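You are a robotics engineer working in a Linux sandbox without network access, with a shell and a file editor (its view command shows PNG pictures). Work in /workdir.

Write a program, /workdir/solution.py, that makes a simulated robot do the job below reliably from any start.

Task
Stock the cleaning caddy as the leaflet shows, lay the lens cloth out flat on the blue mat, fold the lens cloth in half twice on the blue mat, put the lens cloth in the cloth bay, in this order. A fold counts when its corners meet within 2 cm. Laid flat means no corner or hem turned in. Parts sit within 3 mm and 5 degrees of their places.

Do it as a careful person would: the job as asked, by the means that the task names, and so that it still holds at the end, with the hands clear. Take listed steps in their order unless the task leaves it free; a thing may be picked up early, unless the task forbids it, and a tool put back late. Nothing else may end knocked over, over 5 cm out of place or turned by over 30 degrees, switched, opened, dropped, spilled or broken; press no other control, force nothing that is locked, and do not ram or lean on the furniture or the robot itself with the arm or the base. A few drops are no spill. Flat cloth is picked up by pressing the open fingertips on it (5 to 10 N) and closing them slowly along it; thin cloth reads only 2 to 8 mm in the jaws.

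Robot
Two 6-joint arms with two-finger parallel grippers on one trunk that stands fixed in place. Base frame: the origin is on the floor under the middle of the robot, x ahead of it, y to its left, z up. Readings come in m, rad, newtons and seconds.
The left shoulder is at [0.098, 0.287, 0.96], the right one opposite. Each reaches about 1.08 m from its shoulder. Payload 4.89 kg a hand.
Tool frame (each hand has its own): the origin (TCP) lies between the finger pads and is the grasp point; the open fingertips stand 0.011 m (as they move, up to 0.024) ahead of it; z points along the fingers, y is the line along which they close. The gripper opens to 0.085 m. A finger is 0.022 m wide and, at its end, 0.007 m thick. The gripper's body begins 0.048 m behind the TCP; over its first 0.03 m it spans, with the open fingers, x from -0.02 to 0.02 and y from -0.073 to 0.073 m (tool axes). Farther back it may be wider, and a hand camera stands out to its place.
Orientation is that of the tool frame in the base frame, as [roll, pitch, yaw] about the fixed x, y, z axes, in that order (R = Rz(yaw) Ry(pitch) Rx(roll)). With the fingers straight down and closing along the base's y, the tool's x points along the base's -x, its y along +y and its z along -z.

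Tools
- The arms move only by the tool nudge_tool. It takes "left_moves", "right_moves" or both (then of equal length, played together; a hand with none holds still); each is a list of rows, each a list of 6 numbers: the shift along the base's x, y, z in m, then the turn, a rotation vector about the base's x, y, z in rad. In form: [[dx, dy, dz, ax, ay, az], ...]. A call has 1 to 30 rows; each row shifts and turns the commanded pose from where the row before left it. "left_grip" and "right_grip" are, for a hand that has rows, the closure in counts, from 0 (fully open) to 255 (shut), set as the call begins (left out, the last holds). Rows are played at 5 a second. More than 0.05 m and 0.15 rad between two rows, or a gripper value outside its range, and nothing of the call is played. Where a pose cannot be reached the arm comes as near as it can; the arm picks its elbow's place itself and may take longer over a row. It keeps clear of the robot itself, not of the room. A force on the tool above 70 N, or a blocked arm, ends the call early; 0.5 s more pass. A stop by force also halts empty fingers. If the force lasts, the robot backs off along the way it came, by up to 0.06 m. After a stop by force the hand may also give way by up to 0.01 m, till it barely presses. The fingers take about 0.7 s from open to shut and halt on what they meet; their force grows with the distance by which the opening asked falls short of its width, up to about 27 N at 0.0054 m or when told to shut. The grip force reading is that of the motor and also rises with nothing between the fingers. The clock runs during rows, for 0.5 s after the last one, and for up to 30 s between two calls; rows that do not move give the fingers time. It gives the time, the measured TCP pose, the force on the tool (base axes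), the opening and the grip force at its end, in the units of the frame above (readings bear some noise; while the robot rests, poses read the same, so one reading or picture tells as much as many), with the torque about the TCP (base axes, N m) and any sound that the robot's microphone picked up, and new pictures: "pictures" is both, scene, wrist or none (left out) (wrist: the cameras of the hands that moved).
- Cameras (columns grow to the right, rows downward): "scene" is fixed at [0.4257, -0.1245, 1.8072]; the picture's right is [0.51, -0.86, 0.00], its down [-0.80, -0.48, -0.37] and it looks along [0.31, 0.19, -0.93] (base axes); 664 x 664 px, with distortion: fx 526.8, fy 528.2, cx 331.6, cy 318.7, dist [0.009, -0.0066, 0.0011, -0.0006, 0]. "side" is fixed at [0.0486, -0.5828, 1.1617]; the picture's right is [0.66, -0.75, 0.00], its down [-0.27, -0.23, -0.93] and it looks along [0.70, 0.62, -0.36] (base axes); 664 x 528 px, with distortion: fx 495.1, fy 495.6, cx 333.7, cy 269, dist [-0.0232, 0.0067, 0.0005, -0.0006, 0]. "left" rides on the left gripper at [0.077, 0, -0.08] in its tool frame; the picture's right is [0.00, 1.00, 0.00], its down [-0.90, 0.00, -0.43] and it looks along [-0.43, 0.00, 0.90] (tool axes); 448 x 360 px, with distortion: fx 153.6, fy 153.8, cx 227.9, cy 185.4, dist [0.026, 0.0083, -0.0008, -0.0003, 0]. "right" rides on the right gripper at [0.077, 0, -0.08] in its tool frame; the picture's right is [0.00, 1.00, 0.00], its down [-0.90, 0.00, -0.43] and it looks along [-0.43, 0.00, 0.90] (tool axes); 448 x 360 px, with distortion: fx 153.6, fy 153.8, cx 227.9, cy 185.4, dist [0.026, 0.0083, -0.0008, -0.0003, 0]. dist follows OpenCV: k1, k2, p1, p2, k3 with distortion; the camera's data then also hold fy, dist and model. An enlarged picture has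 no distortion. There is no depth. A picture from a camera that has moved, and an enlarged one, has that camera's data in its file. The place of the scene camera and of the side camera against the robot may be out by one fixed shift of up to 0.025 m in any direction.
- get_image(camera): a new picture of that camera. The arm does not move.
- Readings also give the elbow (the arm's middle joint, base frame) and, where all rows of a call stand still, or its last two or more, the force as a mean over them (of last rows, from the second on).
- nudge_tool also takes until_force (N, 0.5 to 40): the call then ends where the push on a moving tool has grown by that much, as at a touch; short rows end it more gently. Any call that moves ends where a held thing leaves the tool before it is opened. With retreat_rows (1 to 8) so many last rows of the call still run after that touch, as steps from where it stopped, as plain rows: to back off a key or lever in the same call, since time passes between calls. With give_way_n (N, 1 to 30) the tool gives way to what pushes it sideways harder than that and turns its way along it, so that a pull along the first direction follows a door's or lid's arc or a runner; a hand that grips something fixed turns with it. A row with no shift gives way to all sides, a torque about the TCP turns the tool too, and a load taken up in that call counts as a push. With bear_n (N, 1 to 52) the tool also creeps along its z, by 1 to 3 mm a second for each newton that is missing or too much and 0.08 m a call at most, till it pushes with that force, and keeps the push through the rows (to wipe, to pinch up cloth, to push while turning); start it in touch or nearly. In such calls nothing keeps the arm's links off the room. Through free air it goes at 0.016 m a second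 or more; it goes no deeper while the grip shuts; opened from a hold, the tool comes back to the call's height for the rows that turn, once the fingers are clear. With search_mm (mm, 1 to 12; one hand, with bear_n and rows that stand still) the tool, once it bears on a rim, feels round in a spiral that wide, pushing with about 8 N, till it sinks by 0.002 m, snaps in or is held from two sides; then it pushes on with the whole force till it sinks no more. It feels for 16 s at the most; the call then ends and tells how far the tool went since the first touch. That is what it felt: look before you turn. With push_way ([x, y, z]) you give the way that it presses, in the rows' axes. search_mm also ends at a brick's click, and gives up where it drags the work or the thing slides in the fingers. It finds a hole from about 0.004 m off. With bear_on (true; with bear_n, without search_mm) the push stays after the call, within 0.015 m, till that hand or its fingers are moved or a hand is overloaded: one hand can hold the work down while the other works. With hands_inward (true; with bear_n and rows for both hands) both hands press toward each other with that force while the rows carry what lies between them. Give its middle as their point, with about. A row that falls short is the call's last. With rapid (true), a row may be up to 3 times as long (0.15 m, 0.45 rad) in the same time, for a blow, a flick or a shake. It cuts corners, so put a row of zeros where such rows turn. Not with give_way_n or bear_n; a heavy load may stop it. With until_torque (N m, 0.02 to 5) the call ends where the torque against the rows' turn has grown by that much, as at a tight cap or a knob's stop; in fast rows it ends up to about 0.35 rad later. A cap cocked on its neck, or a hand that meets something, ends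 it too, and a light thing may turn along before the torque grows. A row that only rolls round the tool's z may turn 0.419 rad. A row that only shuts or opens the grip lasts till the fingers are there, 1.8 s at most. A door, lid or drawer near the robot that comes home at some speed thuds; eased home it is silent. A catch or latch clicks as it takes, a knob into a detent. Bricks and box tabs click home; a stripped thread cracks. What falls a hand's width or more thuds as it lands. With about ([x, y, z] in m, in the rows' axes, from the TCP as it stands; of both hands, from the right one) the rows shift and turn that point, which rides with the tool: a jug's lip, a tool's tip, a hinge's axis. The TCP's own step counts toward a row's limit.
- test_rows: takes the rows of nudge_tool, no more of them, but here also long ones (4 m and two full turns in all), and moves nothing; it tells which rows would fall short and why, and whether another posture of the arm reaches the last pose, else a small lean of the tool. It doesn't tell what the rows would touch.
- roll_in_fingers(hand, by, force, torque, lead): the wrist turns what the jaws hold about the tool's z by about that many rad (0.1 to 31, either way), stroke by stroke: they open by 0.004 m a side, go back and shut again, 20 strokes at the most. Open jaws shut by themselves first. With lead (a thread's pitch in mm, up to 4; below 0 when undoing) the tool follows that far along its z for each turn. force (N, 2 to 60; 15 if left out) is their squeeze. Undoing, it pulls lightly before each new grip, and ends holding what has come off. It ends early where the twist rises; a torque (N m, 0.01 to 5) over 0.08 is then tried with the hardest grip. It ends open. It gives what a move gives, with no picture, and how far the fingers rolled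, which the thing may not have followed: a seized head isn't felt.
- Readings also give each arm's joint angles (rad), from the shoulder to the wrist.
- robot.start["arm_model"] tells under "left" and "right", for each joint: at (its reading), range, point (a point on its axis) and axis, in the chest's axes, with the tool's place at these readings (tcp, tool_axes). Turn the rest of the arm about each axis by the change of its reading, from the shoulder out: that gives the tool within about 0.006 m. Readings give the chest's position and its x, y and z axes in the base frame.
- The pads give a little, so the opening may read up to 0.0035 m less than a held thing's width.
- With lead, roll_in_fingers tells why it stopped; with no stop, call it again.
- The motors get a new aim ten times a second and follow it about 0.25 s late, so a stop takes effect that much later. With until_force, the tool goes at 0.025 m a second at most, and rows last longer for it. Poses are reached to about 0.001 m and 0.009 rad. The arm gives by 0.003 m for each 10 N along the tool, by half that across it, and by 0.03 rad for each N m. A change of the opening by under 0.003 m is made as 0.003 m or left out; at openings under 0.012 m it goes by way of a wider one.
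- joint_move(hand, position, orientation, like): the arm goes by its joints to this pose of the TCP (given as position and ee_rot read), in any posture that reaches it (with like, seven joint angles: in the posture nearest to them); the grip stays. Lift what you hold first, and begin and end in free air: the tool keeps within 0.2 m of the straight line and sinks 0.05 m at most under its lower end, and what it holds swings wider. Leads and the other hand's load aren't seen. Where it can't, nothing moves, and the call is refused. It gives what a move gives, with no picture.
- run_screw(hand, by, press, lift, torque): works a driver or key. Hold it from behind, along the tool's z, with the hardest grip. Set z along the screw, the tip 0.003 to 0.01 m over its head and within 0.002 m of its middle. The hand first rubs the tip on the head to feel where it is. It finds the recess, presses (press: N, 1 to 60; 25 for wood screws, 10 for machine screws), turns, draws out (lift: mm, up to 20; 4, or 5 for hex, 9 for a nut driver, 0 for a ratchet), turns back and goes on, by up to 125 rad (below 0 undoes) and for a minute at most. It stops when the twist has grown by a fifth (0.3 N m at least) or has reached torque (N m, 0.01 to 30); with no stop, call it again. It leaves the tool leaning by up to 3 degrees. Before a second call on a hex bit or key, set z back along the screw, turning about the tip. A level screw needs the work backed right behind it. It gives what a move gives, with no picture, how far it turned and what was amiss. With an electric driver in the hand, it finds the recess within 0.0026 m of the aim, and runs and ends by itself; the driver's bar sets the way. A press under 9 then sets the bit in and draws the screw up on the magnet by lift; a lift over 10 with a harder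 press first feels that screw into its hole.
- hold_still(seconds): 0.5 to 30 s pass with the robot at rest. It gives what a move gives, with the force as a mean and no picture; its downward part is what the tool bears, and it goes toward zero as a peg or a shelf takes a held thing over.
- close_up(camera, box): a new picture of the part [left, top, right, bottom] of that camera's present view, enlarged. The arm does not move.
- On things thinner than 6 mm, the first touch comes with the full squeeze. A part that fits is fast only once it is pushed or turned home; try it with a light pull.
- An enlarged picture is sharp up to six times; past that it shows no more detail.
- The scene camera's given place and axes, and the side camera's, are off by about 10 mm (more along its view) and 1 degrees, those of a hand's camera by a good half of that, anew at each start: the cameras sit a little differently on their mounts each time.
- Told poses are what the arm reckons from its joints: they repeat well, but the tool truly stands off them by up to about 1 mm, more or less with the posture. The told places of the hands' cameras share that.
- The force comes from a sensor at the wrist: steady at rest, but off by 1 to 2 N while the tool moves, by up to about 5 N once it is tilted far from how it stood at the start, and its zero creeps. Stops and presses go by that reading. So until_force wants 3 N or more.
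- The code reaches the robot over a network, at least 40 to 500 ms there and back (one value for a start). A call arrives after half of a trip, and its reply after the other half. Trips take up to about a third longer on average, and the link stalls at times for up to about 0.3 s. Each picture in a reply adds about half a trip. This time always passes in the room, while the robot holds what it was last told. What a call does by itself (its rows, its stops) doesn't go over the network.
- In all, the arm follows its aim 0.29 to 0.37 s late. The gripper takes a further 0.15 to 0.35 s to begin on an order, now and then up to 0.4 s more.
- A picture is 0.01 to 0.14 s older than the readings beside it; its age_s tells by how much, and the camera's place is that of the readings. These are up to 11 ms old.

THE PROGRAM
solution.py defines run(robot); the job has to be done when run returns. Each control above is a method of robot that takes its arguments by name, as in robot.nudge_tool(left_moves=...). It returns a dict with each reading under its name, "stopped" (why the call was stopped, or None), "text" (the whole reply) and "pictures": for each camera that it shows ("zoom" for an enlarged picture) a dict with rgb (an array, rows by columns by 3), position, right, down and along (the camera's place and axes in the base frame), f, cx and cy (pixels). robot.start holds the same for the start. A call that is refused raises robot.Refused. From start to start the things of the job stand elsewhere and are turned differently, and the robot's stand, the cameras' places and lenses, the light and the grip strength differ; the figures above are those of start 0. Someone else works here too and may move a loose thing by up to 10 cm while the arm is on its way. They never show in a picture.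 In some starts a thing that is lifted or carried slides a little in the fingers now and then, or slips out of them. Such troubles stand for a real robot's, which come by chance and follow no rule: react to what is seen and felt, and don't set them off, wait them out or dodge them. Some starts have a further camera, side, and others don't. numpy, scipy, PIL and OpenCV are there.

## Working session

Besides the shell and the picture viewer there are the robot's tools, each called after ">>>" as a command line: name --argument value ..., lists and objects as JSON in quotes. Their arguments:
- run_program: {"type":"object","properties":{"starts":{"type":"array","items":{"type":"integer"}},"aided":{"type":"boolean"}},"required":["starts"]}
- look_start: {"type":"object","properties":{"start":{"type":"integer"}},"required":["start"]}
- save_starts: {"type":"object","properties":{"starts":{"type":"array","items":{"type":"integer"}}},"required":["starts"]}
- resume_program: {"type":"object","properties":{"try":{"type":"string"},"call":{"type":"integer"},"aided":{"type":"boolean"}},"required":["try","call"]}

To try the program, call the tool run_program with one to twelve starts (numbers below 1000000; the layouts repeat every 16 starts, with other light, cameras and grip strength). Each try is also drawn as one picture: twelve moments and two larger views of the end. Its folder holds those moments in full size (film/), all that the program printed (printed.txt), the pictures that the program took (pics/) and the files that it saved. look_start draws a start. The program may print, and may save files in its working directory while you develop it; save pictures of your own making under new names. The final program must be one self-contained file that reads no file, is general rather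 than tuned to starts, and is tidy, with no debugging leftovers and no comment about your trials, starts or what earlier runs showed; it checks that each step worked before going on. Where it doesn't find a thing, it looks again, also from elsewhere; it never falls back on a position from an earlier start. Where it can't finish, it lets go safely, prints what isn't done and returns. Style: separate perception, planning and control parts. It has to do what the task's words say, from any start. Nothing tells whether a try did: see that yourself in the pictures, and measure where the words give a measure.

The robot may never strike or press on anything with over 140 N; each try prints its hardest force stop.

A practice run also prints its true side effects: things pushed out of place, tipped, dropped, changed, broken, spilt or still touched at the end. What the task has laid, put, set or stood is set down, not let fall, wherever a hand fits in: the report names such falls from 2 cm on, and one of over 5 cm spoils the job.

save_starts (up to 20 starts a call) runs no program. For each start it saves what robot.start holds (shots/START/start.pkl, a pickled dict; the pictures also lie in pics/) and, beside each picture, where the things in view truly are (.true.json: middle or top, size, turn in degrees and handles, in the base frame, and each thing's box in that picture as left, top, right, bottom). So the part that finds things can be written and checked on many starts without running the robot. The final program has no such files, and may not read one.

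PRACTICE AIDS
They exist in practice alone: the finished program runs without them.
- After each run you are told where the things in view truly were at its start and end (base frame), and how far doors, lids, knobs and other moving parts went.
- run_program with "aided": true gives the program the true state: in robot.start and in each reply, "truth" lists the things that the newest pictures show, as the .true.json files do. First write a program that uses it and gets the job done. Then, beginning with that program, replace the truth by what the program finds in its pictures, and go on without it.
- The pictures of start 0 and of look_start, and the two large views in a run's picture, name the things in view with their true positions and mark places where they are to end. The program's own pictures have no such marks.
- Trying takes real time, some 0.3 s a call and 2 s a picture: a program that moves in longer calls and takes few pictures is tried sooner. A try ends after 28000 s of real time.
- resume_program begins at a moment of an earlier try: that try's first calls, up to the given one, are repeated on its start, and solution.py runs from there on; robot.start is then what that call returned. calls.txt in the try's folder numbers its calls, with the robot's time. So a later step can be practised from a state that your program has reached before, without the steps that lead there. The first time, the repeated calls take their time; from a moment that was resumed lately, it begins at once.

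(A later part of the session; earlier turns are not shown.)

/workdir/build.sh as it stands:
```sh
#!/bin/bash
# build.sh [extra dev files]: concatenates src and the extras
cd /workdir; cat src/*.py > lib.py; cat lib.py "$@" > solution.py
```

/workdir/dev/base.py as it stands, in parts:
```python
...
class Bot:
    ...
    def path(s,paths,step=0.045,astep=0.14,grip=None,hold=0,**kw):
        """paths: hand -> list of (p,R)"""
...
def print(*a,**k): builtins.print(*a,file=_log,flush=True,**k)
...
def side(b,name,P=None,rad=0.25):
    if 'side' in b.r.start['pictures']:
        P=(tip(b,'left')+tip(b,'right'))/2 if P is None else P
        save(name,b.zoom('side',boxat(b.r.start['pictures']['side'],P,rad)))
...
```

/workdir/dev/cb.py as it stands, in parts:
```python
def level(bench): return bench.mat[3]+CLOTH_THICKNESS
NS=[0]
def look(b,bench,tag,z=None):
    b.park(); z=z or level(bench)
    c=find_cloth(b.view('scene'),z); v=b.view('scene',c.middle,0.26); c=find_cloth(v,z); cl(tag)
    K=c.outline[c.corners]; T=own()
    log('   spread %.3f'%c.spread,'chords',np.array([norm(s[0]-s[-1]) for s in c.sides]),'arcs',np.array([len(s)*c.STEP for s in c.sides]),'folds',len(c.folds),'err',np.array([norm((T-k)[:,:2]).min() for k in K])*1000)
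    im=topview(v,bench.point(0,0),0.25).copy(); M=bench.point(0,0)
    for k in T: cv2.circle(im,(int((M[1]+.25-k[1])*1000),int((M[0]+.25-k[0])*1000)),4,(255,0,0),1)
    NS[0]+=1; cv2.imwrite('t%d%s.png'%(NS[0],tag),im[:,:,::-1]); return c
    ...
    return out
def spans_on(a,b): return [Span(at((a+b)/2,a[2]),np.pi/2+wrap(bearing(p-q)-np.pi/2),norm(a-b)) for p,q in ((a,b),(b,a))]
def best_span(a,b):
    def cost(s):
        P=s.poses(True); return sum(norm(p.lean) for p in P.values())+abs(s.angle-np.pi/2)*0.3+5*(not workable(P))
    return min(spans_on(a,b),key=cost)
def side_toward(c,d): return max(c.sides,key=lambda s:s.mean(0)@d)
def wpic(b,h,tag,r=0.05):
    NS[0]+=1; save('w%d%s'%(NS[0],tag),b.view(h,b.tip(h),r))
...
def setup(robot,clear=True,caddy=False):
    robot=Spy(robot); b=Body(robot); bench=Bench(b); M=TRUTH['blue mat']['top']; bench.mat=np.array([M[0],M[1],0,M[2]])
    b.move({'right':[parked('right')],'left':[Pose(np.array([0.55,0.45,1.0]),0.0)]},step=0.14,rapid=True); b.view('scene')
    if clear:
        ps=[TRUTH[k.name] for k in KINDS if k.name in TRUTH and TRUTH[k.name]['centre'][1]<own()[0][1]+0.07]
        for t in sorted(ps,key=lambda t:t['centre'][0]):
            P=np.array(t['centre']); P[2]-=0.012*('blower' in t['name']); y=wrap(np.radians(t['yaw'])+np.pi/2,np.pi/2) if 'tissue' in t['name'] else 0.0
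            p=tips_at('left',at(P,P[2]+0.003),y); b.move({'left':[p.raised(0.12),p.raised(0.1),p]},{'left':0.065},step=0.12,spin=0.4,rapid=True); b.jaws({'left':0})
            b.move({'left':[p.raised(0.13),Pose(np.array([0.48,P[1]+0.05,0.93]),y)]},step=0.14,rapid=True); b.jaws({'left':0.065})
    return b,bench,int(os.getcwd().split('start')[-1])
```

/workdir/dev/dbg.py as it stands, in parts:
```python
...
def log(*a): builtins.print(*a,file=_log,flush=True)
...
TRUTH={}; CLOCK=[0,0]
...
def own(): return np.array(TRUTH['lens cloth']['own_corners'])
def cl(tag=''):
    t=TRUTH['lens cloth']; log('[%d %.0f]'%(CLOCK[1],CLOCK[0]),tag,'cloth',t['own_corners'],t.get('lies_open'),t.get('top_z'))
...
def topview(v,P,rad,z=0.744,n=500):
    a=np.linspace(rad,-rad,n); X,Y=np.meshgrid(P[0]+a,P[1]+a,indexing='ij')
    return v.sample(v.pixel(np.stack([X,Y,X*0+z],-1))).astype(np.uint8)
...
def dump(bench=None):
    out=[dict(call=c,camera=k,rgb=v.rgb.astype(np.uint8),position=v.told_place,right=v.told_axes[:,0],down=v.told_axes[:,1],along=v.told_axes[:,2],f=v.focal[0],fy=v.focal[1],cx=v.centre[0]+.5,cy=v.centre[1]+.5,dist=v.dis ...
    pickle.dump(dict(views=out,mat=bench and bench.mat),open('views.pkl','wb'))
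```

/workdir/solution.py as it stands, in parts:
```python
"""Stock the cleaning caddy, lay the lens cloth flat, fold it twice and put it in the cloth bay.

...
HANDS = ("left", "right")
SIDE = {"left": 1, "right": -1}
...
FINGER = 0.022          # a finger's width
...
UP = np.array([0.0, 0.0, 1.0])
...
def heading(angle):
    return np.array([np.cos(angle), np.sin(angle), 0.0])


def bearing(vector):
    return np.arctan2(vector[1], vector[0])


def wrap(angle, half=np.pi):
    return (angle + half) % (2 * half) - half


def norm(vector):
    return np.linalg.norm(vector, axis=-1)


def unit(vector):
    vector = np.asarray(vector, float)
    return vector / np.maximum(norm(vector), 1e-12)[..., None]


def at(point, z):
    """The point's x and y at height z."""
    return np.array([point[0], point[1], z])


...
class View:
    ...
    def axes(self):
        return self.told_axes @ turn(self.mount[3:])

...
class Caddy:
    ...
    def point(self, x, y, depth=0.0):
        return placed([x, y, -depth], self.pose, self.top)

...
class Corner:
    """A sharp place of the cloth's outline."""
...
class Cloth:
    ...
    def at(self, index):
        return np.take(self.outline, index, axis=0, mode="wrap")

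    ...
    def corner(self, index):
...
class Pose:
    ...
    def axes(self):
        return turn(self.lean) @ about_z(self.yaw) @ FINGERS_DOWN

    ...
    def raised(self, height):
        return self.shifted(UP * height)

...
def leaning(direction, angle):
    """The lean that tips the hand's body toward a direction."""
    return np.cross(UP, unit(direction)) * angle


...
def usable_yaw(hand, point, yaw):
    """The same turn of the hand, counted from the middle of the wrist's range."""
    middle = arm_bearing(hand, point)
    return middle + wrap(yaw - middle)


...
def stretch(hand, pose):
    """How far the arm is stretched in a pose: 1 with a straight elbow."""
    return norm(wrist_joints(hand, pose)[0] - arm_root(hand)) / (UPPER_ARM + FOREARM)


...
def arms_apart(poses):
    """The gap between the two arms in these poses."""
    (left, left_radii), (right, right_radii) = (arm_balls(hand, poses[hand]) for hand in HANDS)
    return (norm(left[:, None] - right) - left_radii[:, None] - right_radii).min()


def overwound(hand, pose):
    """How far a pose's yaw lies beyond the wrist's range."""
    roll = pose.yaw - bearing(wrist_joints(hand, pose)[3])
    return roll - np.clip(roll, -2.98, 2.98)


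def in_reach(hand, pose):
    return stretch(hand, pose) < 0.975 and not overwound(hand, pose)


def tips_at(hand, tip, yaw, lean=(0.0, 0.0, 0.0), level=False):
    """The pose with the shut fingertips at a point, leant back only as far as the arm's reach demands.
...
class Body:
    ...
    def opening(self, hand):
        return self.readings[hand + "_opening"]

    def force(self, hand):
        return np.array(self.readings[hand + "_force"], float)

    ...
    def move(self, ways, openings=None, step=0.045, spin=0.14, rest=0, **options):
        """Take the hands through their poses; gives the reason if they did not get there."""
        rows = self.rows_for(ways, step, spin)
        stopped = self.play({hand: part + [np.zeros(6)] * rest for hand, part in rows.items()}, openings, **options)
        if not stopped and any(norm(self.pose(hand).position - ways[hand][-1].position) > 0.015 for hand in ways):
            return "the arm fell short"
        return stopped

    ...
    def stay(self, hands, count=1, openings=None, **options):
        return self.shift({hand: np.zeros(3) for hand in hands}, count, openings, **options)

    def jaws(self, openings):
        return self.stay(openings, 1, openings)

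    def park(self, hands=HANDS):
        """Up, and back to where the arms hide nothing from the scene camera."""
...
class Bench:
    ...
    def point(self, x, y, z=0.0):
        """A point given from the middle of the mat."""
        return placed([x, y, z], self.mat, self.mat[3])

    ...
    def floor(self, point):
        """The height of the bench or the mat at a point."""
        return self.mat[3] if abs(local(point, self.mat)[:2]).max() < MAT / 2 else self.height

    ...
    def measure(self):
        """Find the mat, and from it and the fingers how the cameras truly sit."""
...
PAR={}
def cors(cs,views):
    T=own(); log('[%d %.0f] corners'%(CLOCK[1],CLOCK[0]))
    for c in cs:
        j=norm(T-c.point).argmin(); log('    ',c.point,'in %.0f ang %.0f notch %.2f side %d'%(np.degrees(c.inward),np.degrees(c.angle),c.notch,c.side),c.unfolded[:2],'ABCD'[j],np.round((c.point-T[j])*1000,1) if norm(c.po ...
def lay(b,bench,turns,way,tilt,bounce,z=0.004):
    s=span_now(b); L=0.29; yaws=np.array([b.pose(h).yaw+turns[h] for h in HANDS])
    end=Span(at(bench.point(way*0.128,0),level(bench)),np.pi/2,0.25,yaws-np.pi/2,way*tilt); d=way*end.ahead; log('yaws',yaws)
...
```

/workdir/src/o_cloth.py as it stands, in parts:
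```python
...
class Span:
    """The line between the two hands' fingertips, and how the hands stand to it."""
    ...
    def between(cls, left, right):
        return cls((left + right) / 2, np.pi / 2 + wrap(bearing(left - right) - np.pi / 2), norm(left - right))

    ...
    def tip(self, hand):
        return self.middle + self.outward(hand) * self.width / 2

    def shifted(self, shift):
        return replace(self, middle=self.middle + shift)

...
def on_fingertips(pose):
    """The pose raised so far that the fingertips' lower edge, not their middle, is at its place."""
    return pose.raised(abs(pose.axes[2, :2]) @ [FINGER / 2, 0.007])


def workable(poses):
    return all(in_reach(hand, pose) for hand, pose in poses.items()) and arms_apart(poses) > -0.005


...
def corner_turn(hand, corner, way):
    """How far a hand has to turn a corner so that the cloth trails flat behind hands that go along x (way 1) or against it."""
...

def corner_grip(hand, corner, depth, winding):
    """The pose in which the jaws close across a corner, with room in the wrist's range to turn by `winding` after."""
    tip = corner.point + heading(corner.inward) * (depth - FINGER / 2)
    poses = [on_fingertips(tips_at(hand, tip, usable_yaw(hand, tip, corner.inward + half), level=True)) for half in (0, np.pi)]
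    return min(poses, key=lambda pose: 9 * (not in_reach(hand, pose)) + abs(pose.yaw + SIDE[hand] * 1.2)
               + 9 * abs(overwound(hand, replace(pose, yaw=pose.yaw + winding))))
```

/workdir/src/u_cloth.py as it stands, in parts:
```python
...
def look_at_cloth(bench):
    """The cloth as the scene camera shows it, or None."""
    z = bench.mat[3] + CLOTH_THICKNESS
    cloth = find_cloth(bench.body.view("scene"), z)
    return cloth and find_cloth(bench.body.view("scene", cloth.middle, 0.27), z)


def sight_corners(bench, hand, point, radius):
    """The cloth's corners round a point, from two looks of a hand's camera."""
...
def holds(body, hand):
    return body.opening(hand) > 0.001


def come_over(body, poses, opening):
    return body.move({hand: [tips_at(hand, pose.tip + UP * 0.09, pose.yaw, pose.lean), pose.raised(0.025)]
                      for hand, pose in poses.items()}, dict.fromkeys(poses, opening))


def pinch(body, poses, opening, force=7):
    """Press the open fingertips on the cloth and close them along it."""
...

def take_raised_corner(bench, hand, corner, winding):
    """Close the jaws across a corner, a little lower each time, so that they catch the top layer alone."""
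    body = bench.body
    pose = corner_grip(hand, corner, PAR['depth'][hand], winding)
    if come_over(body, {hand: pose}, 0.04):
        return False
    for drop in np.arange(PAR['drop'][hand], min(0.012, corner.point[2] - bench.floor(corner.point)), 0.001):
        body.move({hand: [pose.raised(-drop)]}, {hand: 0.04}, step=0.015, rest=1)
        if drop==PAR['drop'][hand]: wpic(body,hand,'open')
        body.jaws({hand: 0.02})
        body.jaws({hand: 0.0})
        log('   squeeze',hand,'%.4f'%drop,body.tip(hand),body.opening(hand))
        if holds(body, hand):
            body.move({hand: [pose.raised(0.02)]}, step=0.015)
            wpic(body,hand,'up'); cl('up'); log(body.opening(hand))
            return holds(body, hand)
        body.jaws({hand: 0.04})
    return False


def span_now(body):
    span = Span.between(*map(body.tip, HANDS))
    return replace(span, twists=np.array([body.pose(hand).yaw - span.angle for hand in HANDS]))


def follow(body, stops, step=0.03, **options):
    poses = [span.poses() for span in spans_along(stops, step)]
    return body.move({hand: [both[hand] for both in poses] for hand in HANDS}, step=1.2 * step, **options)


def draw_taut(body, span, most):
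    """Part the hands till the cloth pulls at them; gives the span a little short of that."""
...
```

View /workdir/v/a.png

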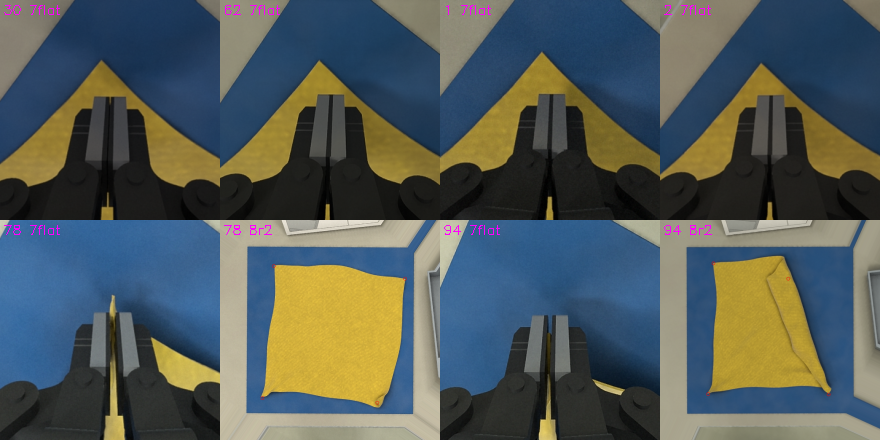

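```bash
cd /workdir && python3 - <<'E'
s=open('src/o_cloth.py').read()
a=s.index('def corner_grip'); 
s=s[:a]+'''def corner_grip(hand, corner, winding):
    """The pose in which the jaws close across a corner, with room in the wrist's range to turn by `winding` after."""
    inward = heading(corner.inward)
    poses = [tips_at(hand, corner.point + inward * 0.012, usable_yaw(hand, corner.point, corner.inward + half), level=True)
             for half in (0, np.pi)]
    pose = min(poses, key=lambda pose: 9 * (not in_reach(hand, pose)) + abs(pose.yaw + SIDE[hand] * 1.2)
               + 9 * abs(overwound(hand, replace(pose, yaw=pose.yaw + winding))))
    edge = pose.axes[:, 0] * np.sign(pose.axes[:, 0] @ inward)
    catch = pose.tip + edge * FINGER / 2 * np.clip(1 - edge[2] / 0.35, 0, 1)
    return pose.shifted(corner.point + inward * PAR['depth'] - catch)


def trail(direction, length, height):
    """The way that lays down what hangs by that length: shifts from its end, each with the share of the hand's last tilt."""
    return [(UP * up - direction * back, share) for back, up, share in
            ((length + 0.02, length + 0.03, 0), (length, length - 0.03, 0), (0.045, 0.037, 1), (0.005, height + 0.01, 1), (0, height, 1))]


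def best_span(a, b):
    """The two hands on two points, whichever way round suits the arms."""
    def cost(span):
        poses = span.poses(level=True)
        return sum(norm(pose.lean) for pose in poses.values()) + 0.3 * abs(span.angle - np.pi / 2) + 5 * (not workable(poses))
    return min(Span.between(a, b), Span.between(b, a), key=cost)

'''
open('src/o_cloth.py','w').write(s)
s=open('src/u_cloth.py').read()
a=s.index('def take_raised_corner'); b=s.index('def span_now')
s=s[:a]+'''def take_raised_corner(bench, hand, corner, winding):
    """Close the jaws across a corner, a little lower each time, so that they catch the top layer alone."""
    body = bench.body
    pose = corner_grip(hand, corner, winding)
    if come_over(body, {hand: pose}, 0.04):
        return False
    room = 2 * pose.tip[2] - on_fingertips(pose).tip[2] - bench.floor(corner.point)
    for drop in np.minimum(np.arange(PAR['drop'][hand], min(0.014, room + 0.002), 0.0015), room):
        body.move({hand: [pose.raised(-drop)]}, {hand: 0.04}, step=0.015, rest=1)
        body.jaws({hand: 0.02})
        body.jaws({hand: 0.0})
        log('   squeeze',hand,'%.4f'%drop,body.tip(hand),body.opening(hand))
        if holds(body, hand):
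            body.move({hand: [pose.raised(0.02)]}, step=0.015)
            wpic(body,hand,'up'); cl('up'); log(body.opening(hand))
            return holds(body, hand)
        body.jaws({hand: 0.04})
    return False


'''+s[b:]
s=s.rstrip('\n')+'''


def lay_span(body, top, end, direction, length, height):
    """From where the cloth hangs, draw it over the mat to the span's end place and let go of it."""
    way = [replace(end.shifted(shift), tilt=share * end.tilt) for shift, share in trail(direction, length, height)]
    if follow(body, [top, *way[:-1]]) or not all(holds(body, hand) for hand in HANDS):
        return False
    body.move({hand: [on_fingertips(pose)] for hand, pose in way[-1].poses().items()}, step=0.01)
    let_go(body, HANDS, direction)
    return True


def lay_by_hand(body, hand, end, yaw, direction, length, height, tilt):
    """The same with one hand."""
    way = [tips_at(hand, end + shift, yaw, leaning(direction, share * tilt)) for shift, share in trail(direction, length, height)]
    over = tips_at(hand, at(way[0].tip, max(way[0].tip[2], body.tip(hand)[2])), yaw)
    if body.move({hand: [over, way[0]]}, step=0.035) or body.move({hand: way[1:]}, step=0.02):
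        return False
    return holds(body, hand)


def let_go(body, hands, direction):
    body.stay(hands, 2, dict.fromkeys(hands, 0.035))
    poses = {hand: body.pose(hand) for hand in hands}
    body.move({hand: [pose.shifted(direction * 0.015 + UP * 0.025), tips_at(hand, pose.tip + UP * 0.09, pose.yaw, pose.lean)]
               for hand, pose in poses.items()}, step=0.025)

'''
open('src/u_cloth.py','w').write(s)
s=open('dev/cb.py').read()
import re
for n in ('spans_on','best_span'): s=re.sub(r'def %s\(.*?(?=^def )'%n,'',s,flags=re.S|re.M)
s=s.replace("P[2]-=0.012*('blower' in t['name'])","P[2]-=0.024*('blower' in t['name'])")
s=s.replace("'folds',len(c.folds),","'rect',np.round(cv2.minAreaRect(c.outline[:,:2].astype(np.float32))[1],3),'folds',len(c.folds),'gaps',np.round([norm(T[i]-T[j])*1000 for i,j in ((0,3),(1,2),(0,1),(2,3),(0,2),(1,3))]),").replace("'arcs',np.array([len(s)*c.STEP for s in c.sides]),","")
s=s.replace("def look(b,bench,tag,z=None):","def look(b,bench,tag,z=None,M=None):").replace("im=topview(v,bench.point(0,0),0.25).copy(); M=bench.point(0,0)","M=bench.point(0,0) if M is None else M; im=topview(v,M,0.25).copy()")
s+='''PAR={}
def cors(cs,views):
    T=own(); log('[%d %.0f] corners'%(CLOCK[1],CLOCK[0]))
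    for c in cs:
        j=norm(T-c.point).argmin(); log('    ',c.point,'in %.0f ang %.0f notch %.2f side %d'%(np.degrees(c.inward),np.degrees(c.angle),c.notch,c.side),c.unfolded[:2],'ABCD'[j],np.round((c.point-T[j])*1000,1) if norm(c.point-T[j])<0.02 else '')
'''
open('dev/cb.py','w').write(s)
E
cat > dev/e23.py <<'E'
X=np.array([1.,0,0]); Y=np.array([0,1.,0])
def r1(b,bench):
    b.park(); c=look_at_cloth(bench)
    cs=sight_corners(bench,'left',c.middle,0.19); A=max(cs,key=lambda k:min(k.notch,1)+50*k.point[2])
    a=min(sight_corners(bench,'left',A.point,0.05),key=lambda k:norm(k.point-A.point)); a=replace(A,point=a.point,inward=a.inward); tl=corner_turn('left',a,1)
    if not take_raised_corner(bench,'left',a,tl): return
    p=b.pose('left'); u=a.unfolded; T=at(p.tip,a.point[2])
    log(b.move({'left':[tips_at('left',T+u*k+UP*h,p.yaw,leaning(u,t)) for k,h,t in ((0.4,0.06,0.35),(0.8,0.04,0.7),(1.15,0.012,0.9))]},step=0.02))
    if not holds(b,'left'): return
    c=look_at_cloth(bench); H=b.tip('left'); cs=[c.corner(i) for i in c.tips]
    def fit(k): return min(k.notch,1)-abs(norm(k.point-H)-0.26)*15
    B=max(cs,key=fit); B=max(sight_corners(bench,'right',B.point,0.07),key=fit); tr=corner_turn('right',B,1)
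    if not take_raised_corner(bench,'right',B,tr): return
    s=span_now(b); L=0.29; yaws=np.array([b.pose('left').yaw+tl,b.pose('right').yaw+tr])
    end=Span(at(bench.point(0.128,0),level(bench)),np.pi/2,0.25,yaws-np.pi/2)
    top=replace(end,middle=at(bench.point(-0.12,0),level(bench)+L+0.04),width=0.255)
    if follow(b,[s,replace(s.shifted(UP*0.08),width=min(s.width,top.width)),top]): return
    top=draw_taut(b,top,0.30)
    return lay_span(b,top,replace(end,width=top.width),X,L,0.004)
def mid(side): return side[len(side)//2]
def fold_two(b,bench,a,c,w,F,x,L,tilt,h):
    s=best_span(at(a,level(bench)),at(c,level(bench))); P={k:on_fingertips(p) for k,p in s.poses(True).items()}; log('span',s,workable(P))
    come_over(b,P,w); pinch(b,P,w,F); log('pinch',[b.opening(k) for k in HANDS])
    s=span_now(b); s=replace(s,width=s.width-0.003); top=replace(s.shifted(UP*(L+0.03)),angle=np.pi/2); log(follow(b,[s,s.shifted(UP*(L+0.02)),top],0.025)); top=draw_taut(b,top,s.width+0.025)
    return lay_span(b,top,replace(top,middle=at(bench.point(x,0),level(bench)),tilt=-tilt),-X,L,h)
def run(robot):
    b,bench,n=setup(robot); depth,drop,t1,f2,w2,F2,cy,ins=VAR[n]; log(VAR[n]); PAR.update(depth=depth,drop={'left':drop,'right':drop+0.002})
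    try:
        bench.measure()
        if not r1(b,bench): return
        c=look(b,bench,'r1'); l,r=mid(side_toward(c,Y)),mid(side_toward(c,-Y)); u=unit(l-r)
        fold_two(b,bench,l-u*0.016,r+u*0.016,0.05,7,-0.12,0.13,t1,0.012); c=look(b,bench,'f1',level(bench)+0.004)
        u=unit(side_toward(c,Y).mean(0)-side_toward(c,-Y).mean(0)); m=(side_toward(c,Y).mean(0)+side_toward(c,-Y).mean(0))/2
        e=side_toward(c,X); e=unit(e[0]-e[-1]); v=np.cross(e,UP); v*=np.sign(v[0]); near,far=c.edge(m,-v),c.edge(m,v); log(near,far)
        if f2=='two': fold_two(b,bench,near+v*0.018,far-v*0.038,w2,F2,-0.08,0.13,t1,0.014)
        else:
            P=at(near+f2*(far-near),level(bench)+0.002); p=on_fingertips(tips_at('right',P,bearing(v),level=True)); come_over(b,{'right':p},w2); pinch(b,{'right':p},w2,F2); log('pinch',b.opening('right'))
            b.move({'right':[tips_at('right',P+UP*0.16,p.yaw)]},step=0.02); log(lay_by_hand(b,'right',at(bench.point(-0.08,0),level(bench)),np.pi/2,-X,0.13,0.016,t1),b.opening('right')); let_go(b,['right'],-X)
        c=look(b,bench,'f2',level(bench)+0.008); side=side_toward(c,-X); v=np.cross(UP,unit(side[-1]-side[0])); K=c.edge(c.middle,-v); fl=bench.mat[3]; yaw=bearing(v)+np.pi/2
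        if cy=='face':
            w=0.04; th=0.7; M=at(K+v*(ins+w/2*np.cos(th)),fl+(w/2+0.007)*np.sin(th)+0.0005); p=tips_at('right',M,yaw,leaning(-v,th)); q=p.shifted(-v*(ins+0.015))
            come_over(b,{'right':q},w); b.move({'right':[q,p]},step=0.01,rest=1); log(b.force('right')); b.jaws({'right':0.02}); b.jaws({'right':0})
        else:
            w=0.036; p=tips_at('right',at(K+v*ins,fl+0.004),yaw); come_over(b,{'right':p},w); pinch(b,{'right':p},w,4)
        log('carry',b.opening('right')); T=b.tip('right'); b.move({'right':[tips_at('right',T+v*0.04+UP*0.07,yaw),tips_at('right',T+v*0.08+UP*0.19,yaw)]},step=0.02); wpic(b,'right','hang',0.1)
        Bay=TRUTH['cloth bay']; E=np.array(Bay['top']); t=wrap(np.radians(Bay['yaw']),np.pi/4); d=-heading(t)
        log(lay_by_hand(b,'right',E+d*0.058,t+np.pi/2,d,0.135,0.02,0.25),b.opening('right'),b.force('right')); b.stay(['right'],2,{'right':0.03}); b.move({'right':[b.pose('right').raised(0.08)]},step=0.02); look(b,bench,'bay',0.752,E)
    finally: dump(bench)
VAR={14:(.019,.004,.3,.5,.05,7,'face',.008),30:(.019,.004,.6,.5,.07,10,'face',.015),62:(.019,.005,.0,'two',.05,7,'sq',.010),78:(.021,.004,.3,.4,.06,10,'sq',.006),
     1:(.019,.004,.3,'two',.06,10,'face',.008),17:(.019,.005,.6,.55,.06,7,'sq',.010),33:(.021,.003,.3,.5,.04,10,'face',.004),
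     2:(.019,.004,.6,'two',.06,7,'face',.012),18:(.019,.004,.3,.5,.06,10,'sq',.014),12:(.019,.004,.3,.45,.05,10,'face',.012),28:(.021,.005,.6,'two',.05,10,'sq',.008),11:(.019,.005,.3,.6,.05,7,'face',.008)}
E
./build.sh dev/dbg.py dev/cb.py dev/e23.py; python3 - <<'E'
import sys; sys.path.insert(0,'/workdir')
from solution import *
import solution
PAR['depth']=0.019
for p in ([0.79,0.23,0.756],[0.79,0.13,0.756],[0.858,0.186,0.756]):
    k=Corner(np.array(p),0.1,1.57,1,-1,np.zeros(3)); t=corner_turn('right',k,1); q=corner_grip('right',k,t); print(t,q.tip-k.point,q.yaw,q.lean,in_reach('right',q),stretch('right',q))
for x in (0.77,0.82):
  for y in (-0.125,0.025):
    s=best_span(np.array([x-0.055,y,0.745]),np.array([x+0.035,y,0.745])); P=s.poses(True); print(s.angle,workable(P),arms_apart(P),[norm(p.lean) for p in P.values()])
E
rm -f log.txt
```

```text
-4.026990816987242 [0.0189 0.0019 0.    ] 3.241592653589793 [ 0.0439 -0.4378  0.    ] False 0.979706531162596
-4.026990816987242 [ 0.0111  0.0011 -0.0008] 3.241592653589793 [ 0.01   -0.0995  0.    ] True 0.970549252381347
-4.026990816987242 [0.0189 0.0019 0.    ] 3.2415926535897928 [ 0.0579 -0.5771  0.    ] False 0.9804377223307532
3.141592653589793 True 0.025373849259452103 [np.float64(0.28), np.float64(0.28)]
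3.141592653589793 True 0.008865388497340254 [np.float64(0.36), np.float64(0.13999999999999999)]
3.141592653589793 True 0.013146717089477747 [np.float64(0.32), np.float64(0.2)]
0.0 True 0.005854113728814142 [np.float64(0.06), np.float64(0.44)]
```

```bash
cd /workdir && ls && wc -l src/*.py dev/*.py && cat src/o_cloth.py src/u_cloth.py
```

```text
build.sh
dev
lib.py
m.py
mt.py
mw.py
pics
runs
shots
solution.py
src
start0
v
    15 src/a_head.py
    70 src/b_things.py
    68 src/c_geom.py
   207 src/d_view.py
    61 src/e_mat.py
   249 src/f_parts.py
    68 src/g_caddy.py
   138 src/h_cloth.py
   122 src/m_arm.py
   239 src/n_stock.py
   102 src/o_cloth.py
   105 src/s_control.py
   360 src/t_stock.py
   103 src/u_cloth.py
   313 dev/base.py
    40 dev/cb.py
    43 dev/dbg.py
    19 dev/e1.py
    23 dev/e10.py
    25 dev/e11.py
     6 dev/e12.py
     6 dev/e13.py
     8 dev/e14.py
    14 dev/e15.py
    44 dev/e16.py
    23 dev/e17.py
    19 dev/e18.py
    94 dev/e19.py
    21 dev/e2.py
    53 dev/e20.py
    24 dev/e21.py
    40 dev/e22.py
    51 dev/e23.py
    17 dev/e3.py
    18 dev/e4.py
    23 dev/e5.py
    21 dev/e6.py
    32 dev/e7.py
    17 dev/e8.py
    24 dev/e9.py
     7 dev/show1.py
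    15 dev/t1.py
    17 dev/t10.py
    29 dev/t11.py
    14 dev/t12.py
    15 dev/t13.py
    14 dev/t14.py
     7 dev/t15.py
    11 dev/t16.py
    11 dev/t17.py
    12 dev/t2.py
    15 dev/t3.py
    10 dev/t4.py
    10 dev/t5.py
    11 dev/t6.py
    23 dev/t7.py
    16 dev/t8.py
    22 dev/t9.py
    13 dev/views.py
  3197 total

# ---------------------------------------------------------------- planning: hands on the cloth

@dataclass
class Span:
    """The line between the two hands' fingertips, and how the hands stand to it."""
    middle: np.ndarray
    angle: float        # of the way from the right hand to the left
    width: float
    twists: np.ndarray = field(default_factory=lambda: np.array([-np.pi, 0.0]))     # the hands' yaws, less the angle
    tilt: float = 0.0   # of both hands, toward `ahead`

    @classmethod
    def between(cls, left, right):
        return cls((left + right) / 2, np.pi / 2 + wrap(bearing(left - right) - np.pi / 2), norm(left - right))

    @property
    def ahead(self):
        return heading(self.angle - np.pi / 2)

    def outward(self, hand):
        return SIDE[hand] * heading(self.angle)

    def tip(self, hand):
        return self.middle + self.outward(hand) * self.width / 2

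    def shifted(self, shift):
        return replace(self, middle=self.middle + shift)

    def toward(self, other, share):
        return Span(*(a + share * (b - a) for a, b in zip(vars(self).values(), vars(other).values())))

    def poses(self, level=False):
        """Both hands' poses, leant apart as far as keeps the arms clear of each other."""
        for spread in np.arange(0, 0.61, 0.04):
            poses = {hand: unwound(hand, tips_at(hand, self.tip(hand), self.angle + twist,
                                                 leaning(self.outward(hand), spread) + leaning(self.ahead, self.tilt), level))
                     for hand, twist in zip(HANDS, self.twists)}
            if arms_apart(poses) > 0.005:
                break
        return poses


def unwound(hand, pose):
    return replace(pose, yaw=pose.yaw - 1.01 * overwound(hand, pose))


def spans_along(stops, step=0.03):
    """Spans at small steps from each stop to the next."""
    return [a.toward(b, share) for a, b in zip(stops, stops[1:])
            for share in np.linspace(0, 1, int(max(norm(b.middle - a.middle) / step, abs(b.angle - a.angle) / 0.12)) + 2)[1:]]


def on_fingertips(pose):
    """The pose raised so far that the fingertips' lower edge, not their middle, is at its place."""
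    return pose.raised(abs(pose.axes[2, :2]) @ [FINGER / 2, 0.007])


def workable(poses):
    return all(in_reach(hand, pose) for hand, pose in poses.items()) and arms_apart(poses) > -0.005


def lookout(hand, point, height):
    """The pose that has the hand's camera about that high over a point, on the far side of the fingers."""
    yaw = arm_bearing(hand, point) - SIDE[hand] * 2.6
    return unwound(hand, tips_at(hand, point + UP * (height - 0.1) + heading(yaw) * 0.077, yaw))


def corner_turn(hand, corner, way):
    """How far a hand has to turn a corner so that the cloth trails flat behind hands that go along x (way 1) or against it."""
    short = wrap(bearing([-way, -SIDE[hand]]) - corner.inward)
    if not corner.turned:
        return short
    flap = wrap(corner.inward + corner.side * np.pi / 4 + np.pi)
    return -2 * flap + wrap(short + 2 * flap)


def corner_grip(hand, corner, winding):
    """The pose in which the jaws close across a corner, with room in the wrist's range to turn by `winding` after."""
    inward = heading(corner.inward)
    poses = [tips_at(hand, corner.point + inward * 0.012, usable_yaw(hand, corner.point, corner.inward + half), level=True)
             for half in (0, np.pi)]
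    pose = min(poses, key=lambda pose: 9 * (not in_reach(hand, pose)) + abs(pose.yaw + SIDE[hand] * 1.2)
               + 9 * abs(overwound(hand, replace(pose, yaw=pose.yaw + winding))))
    edge = pose.axes[:, 0] * np.sign(pose.axes[:, 0] @ inward)
    catch = pose.tip + edge * FINGER / 2 * np.clip(1 - edge[2] / 0.35, 0, 1)
    return pose.shifted(corner.point + inward * PAR['depth'] - catch)


def trail(direction, length, height):
    """The way that lays down what hangs by that length: shifts from its end, each with the share of the hand's last tilt."""
    return [(UP * up - direction * back, share) for back, up, share in
            ((length + 0.02, length + 0.03, 0), (length, length - 0.03, 0), (0.045, 0.037, 1), (0.005, height + 0.01, 1), (0, height, 1))]


def best_span(a, b):
    """The two hands on two points, whichever way round suits the arms."""
    def cost(span):
        poses = span.poses(level=True)
        return sum(norm(pose.lean) for pose in poses.values()) + 0.3 * abs(span.angle - np.pi / 2) + 5 * (not workable(poses))
    return min(Span.between(a, b), Span.between(b, a), key=cost)


# ---------------------------------------------------------------- the job: taking hold of the cloth

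def look_at_cloth(bench):
    """The cloth as the scene camera shows it, or None."""
    z = bench.mat[3] + CLOTH_THICKNESS
    cloth = find_cloth(bench.body.view("scene"), z)
    return cloth and find_cloth(bench.body.view("scene", cloth.middle, 0.27), z)


def sight_corners(bench, hand, point, radius):
    """The cloth's corners round a point, from two looks of a hand's camera."""
    body, views = bench.body, []
    point, height = at(point, bench.height + 0.01), 0.13 + 0.9 * radius
    for side in (1, -1):
        aside = side * SIDE[hand] * 0.25 * height * heading(arm_bearing(hand, point) + np.pi / 2)
        body.move({hand: [lookout(hand, point - aside, height)]}, {hand: 0.04}, rest=1)
        views.append(body.view(hand, point, radius))
    corners=find_corners(views, point[2]); cors(corners,views); return corners


def holds(body, hand):
    return body.opening(hand) > 0.001


def come_over(body, poses, opening):
    return body.move({hand: [tips_at(hand, pose.tip + UP * 0.09, pose.yaw, pose.lean), pose.raised(0.025)]
                      for hand, pose in poses.items()}, dict.fromkeys(poses, opening))


def pinch(body, poses, opening, force=7):
    """Press the open fingertips on the cloth and close them along it."""
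    body.move({hand: [pose.raised(0.003 - tip_setback(opening))] for hand, pose in poses.items()},
              dict.fromkeys(poses, opening), step=0.02)
    body.stay(poses, 5, bear_n=force, push_way=DOWN)
    body.stay(poses, 2, dict.fromkeys(poses, 0.0), bear_n=force, push_way=DOWN)
    return all(holds(body, hand) for hand in poses)


def take_raised_corner(bench, hand, corner, winding):
    """Close the jaws across a corner, a little lower each time, so that they catch the top layer alone."""
    body = bench.body
    pose = corner_grip(hand, corner, winding)
    if come_over(body, {hand: pose}, 0.04):
        return False
    room = 2 * pose.tip[2] - on_fingertips(pose).tip[2] - bench.floor(corner.point)
    for drop in np.minimum(np.arange(PAR['drop'][hand], min(0.014, room + 0.002), 0.0015), room):
        body.move({hand: [pose.raised(-drop)]}, {hand: 0.04}, step=0.015, rest=1)
        body.jaws({hand: 0.02})
        body.jaws({hand: 0.0})
        log('   squeeze',hand,'%.4f'%drop,body.tip(hand),body.opening(hand))
        if holds(body, hand):
            body.move({hand: [pose.raised(0.02)]}, step=0.015)
            wpic(body,hand,'up'); cl('up'); log(body.opening(hand))
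            return holds(body, hand)
        body.jaws({hand: 0.04})
    return False


def span_now(body):
    span = Span.between(*map(body.tip, HANDS))
    return replace(span, twists=np.array([body.pose(hand).yaw - span.angle for hand in HANDS]))


def follow(body, stops, step=0.03, **options):
    poses = [span.poses() for span in spans_along(stops, step)]
    return body.move({hand: [both[hand] for both in poses] for hand in HANDS}, step=1.2 * step, **options)


def draw_taut(body, span, most):
    """Part the hands till the cloth pulls at them; gives the span a little short of that."""
    count = int(min(30, (most - span.width) / 0.003))
    if count > 0:
        body.shift({hand: span.outward(hand) * 0.0015 * count for hand in HANDS}, count, until_force=4)
    log('taut %.3f'%span_now(body).width,[body.opening(h) for h in HANDS])
    return replace(span, width=span_now(body).width - 0.006)


def lay_span(body, top, end, direction, length, height):
    """From where the cloth hangs, draw it over the mat to the span's end place and let go of it."""
    way = [replace(end.shifted(shift), tilt=share * end.tilt) for shift, share in trail(direction, length, height)]
    if follow(body, [top, *way[:-1]]) or not all(holds(body, hand) for hand in HANDS):
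        return False
    body.move({hand: [on_fingertips(pose)] for hand, pose in way[-1].poses().items()}, step=0.01)
    let_go(body, HANDS, direction)
    return True


def lay_by_hand(body, hand, end, yaw, direction, length, height, tilt):
    """The same with one hand."""
    way = [tips_at(hand, end + shift, yaw, leaning(direction, share * tilt)) for shift, share in trail(direction, length, height)]
    over = tips_at(hand, at(way[0].tip, max(way[0].tip[2], body.tip(hand)[2])), yaw)
    if body.move({hand: [over, way[0]]}, step=0.035) or body.move({hand: way[1:]}, step=0.02):
        return False
    return holds(body, hand)


def let_go(body, hands, direction):
    body.stay(hands, 2, dict.fromkeys(hands, 0.035))
    poses = {hand: body.pose(hand) for hand in hands}
    body.move({hand: [pose.shifted(direction * 0.015 + UP * 0.025), tips_at(hand, pose.tip + UP * 0.09, pose.yaw, pose.lean)]
               for hand, pose in poses.items()}, step=0.025)
```

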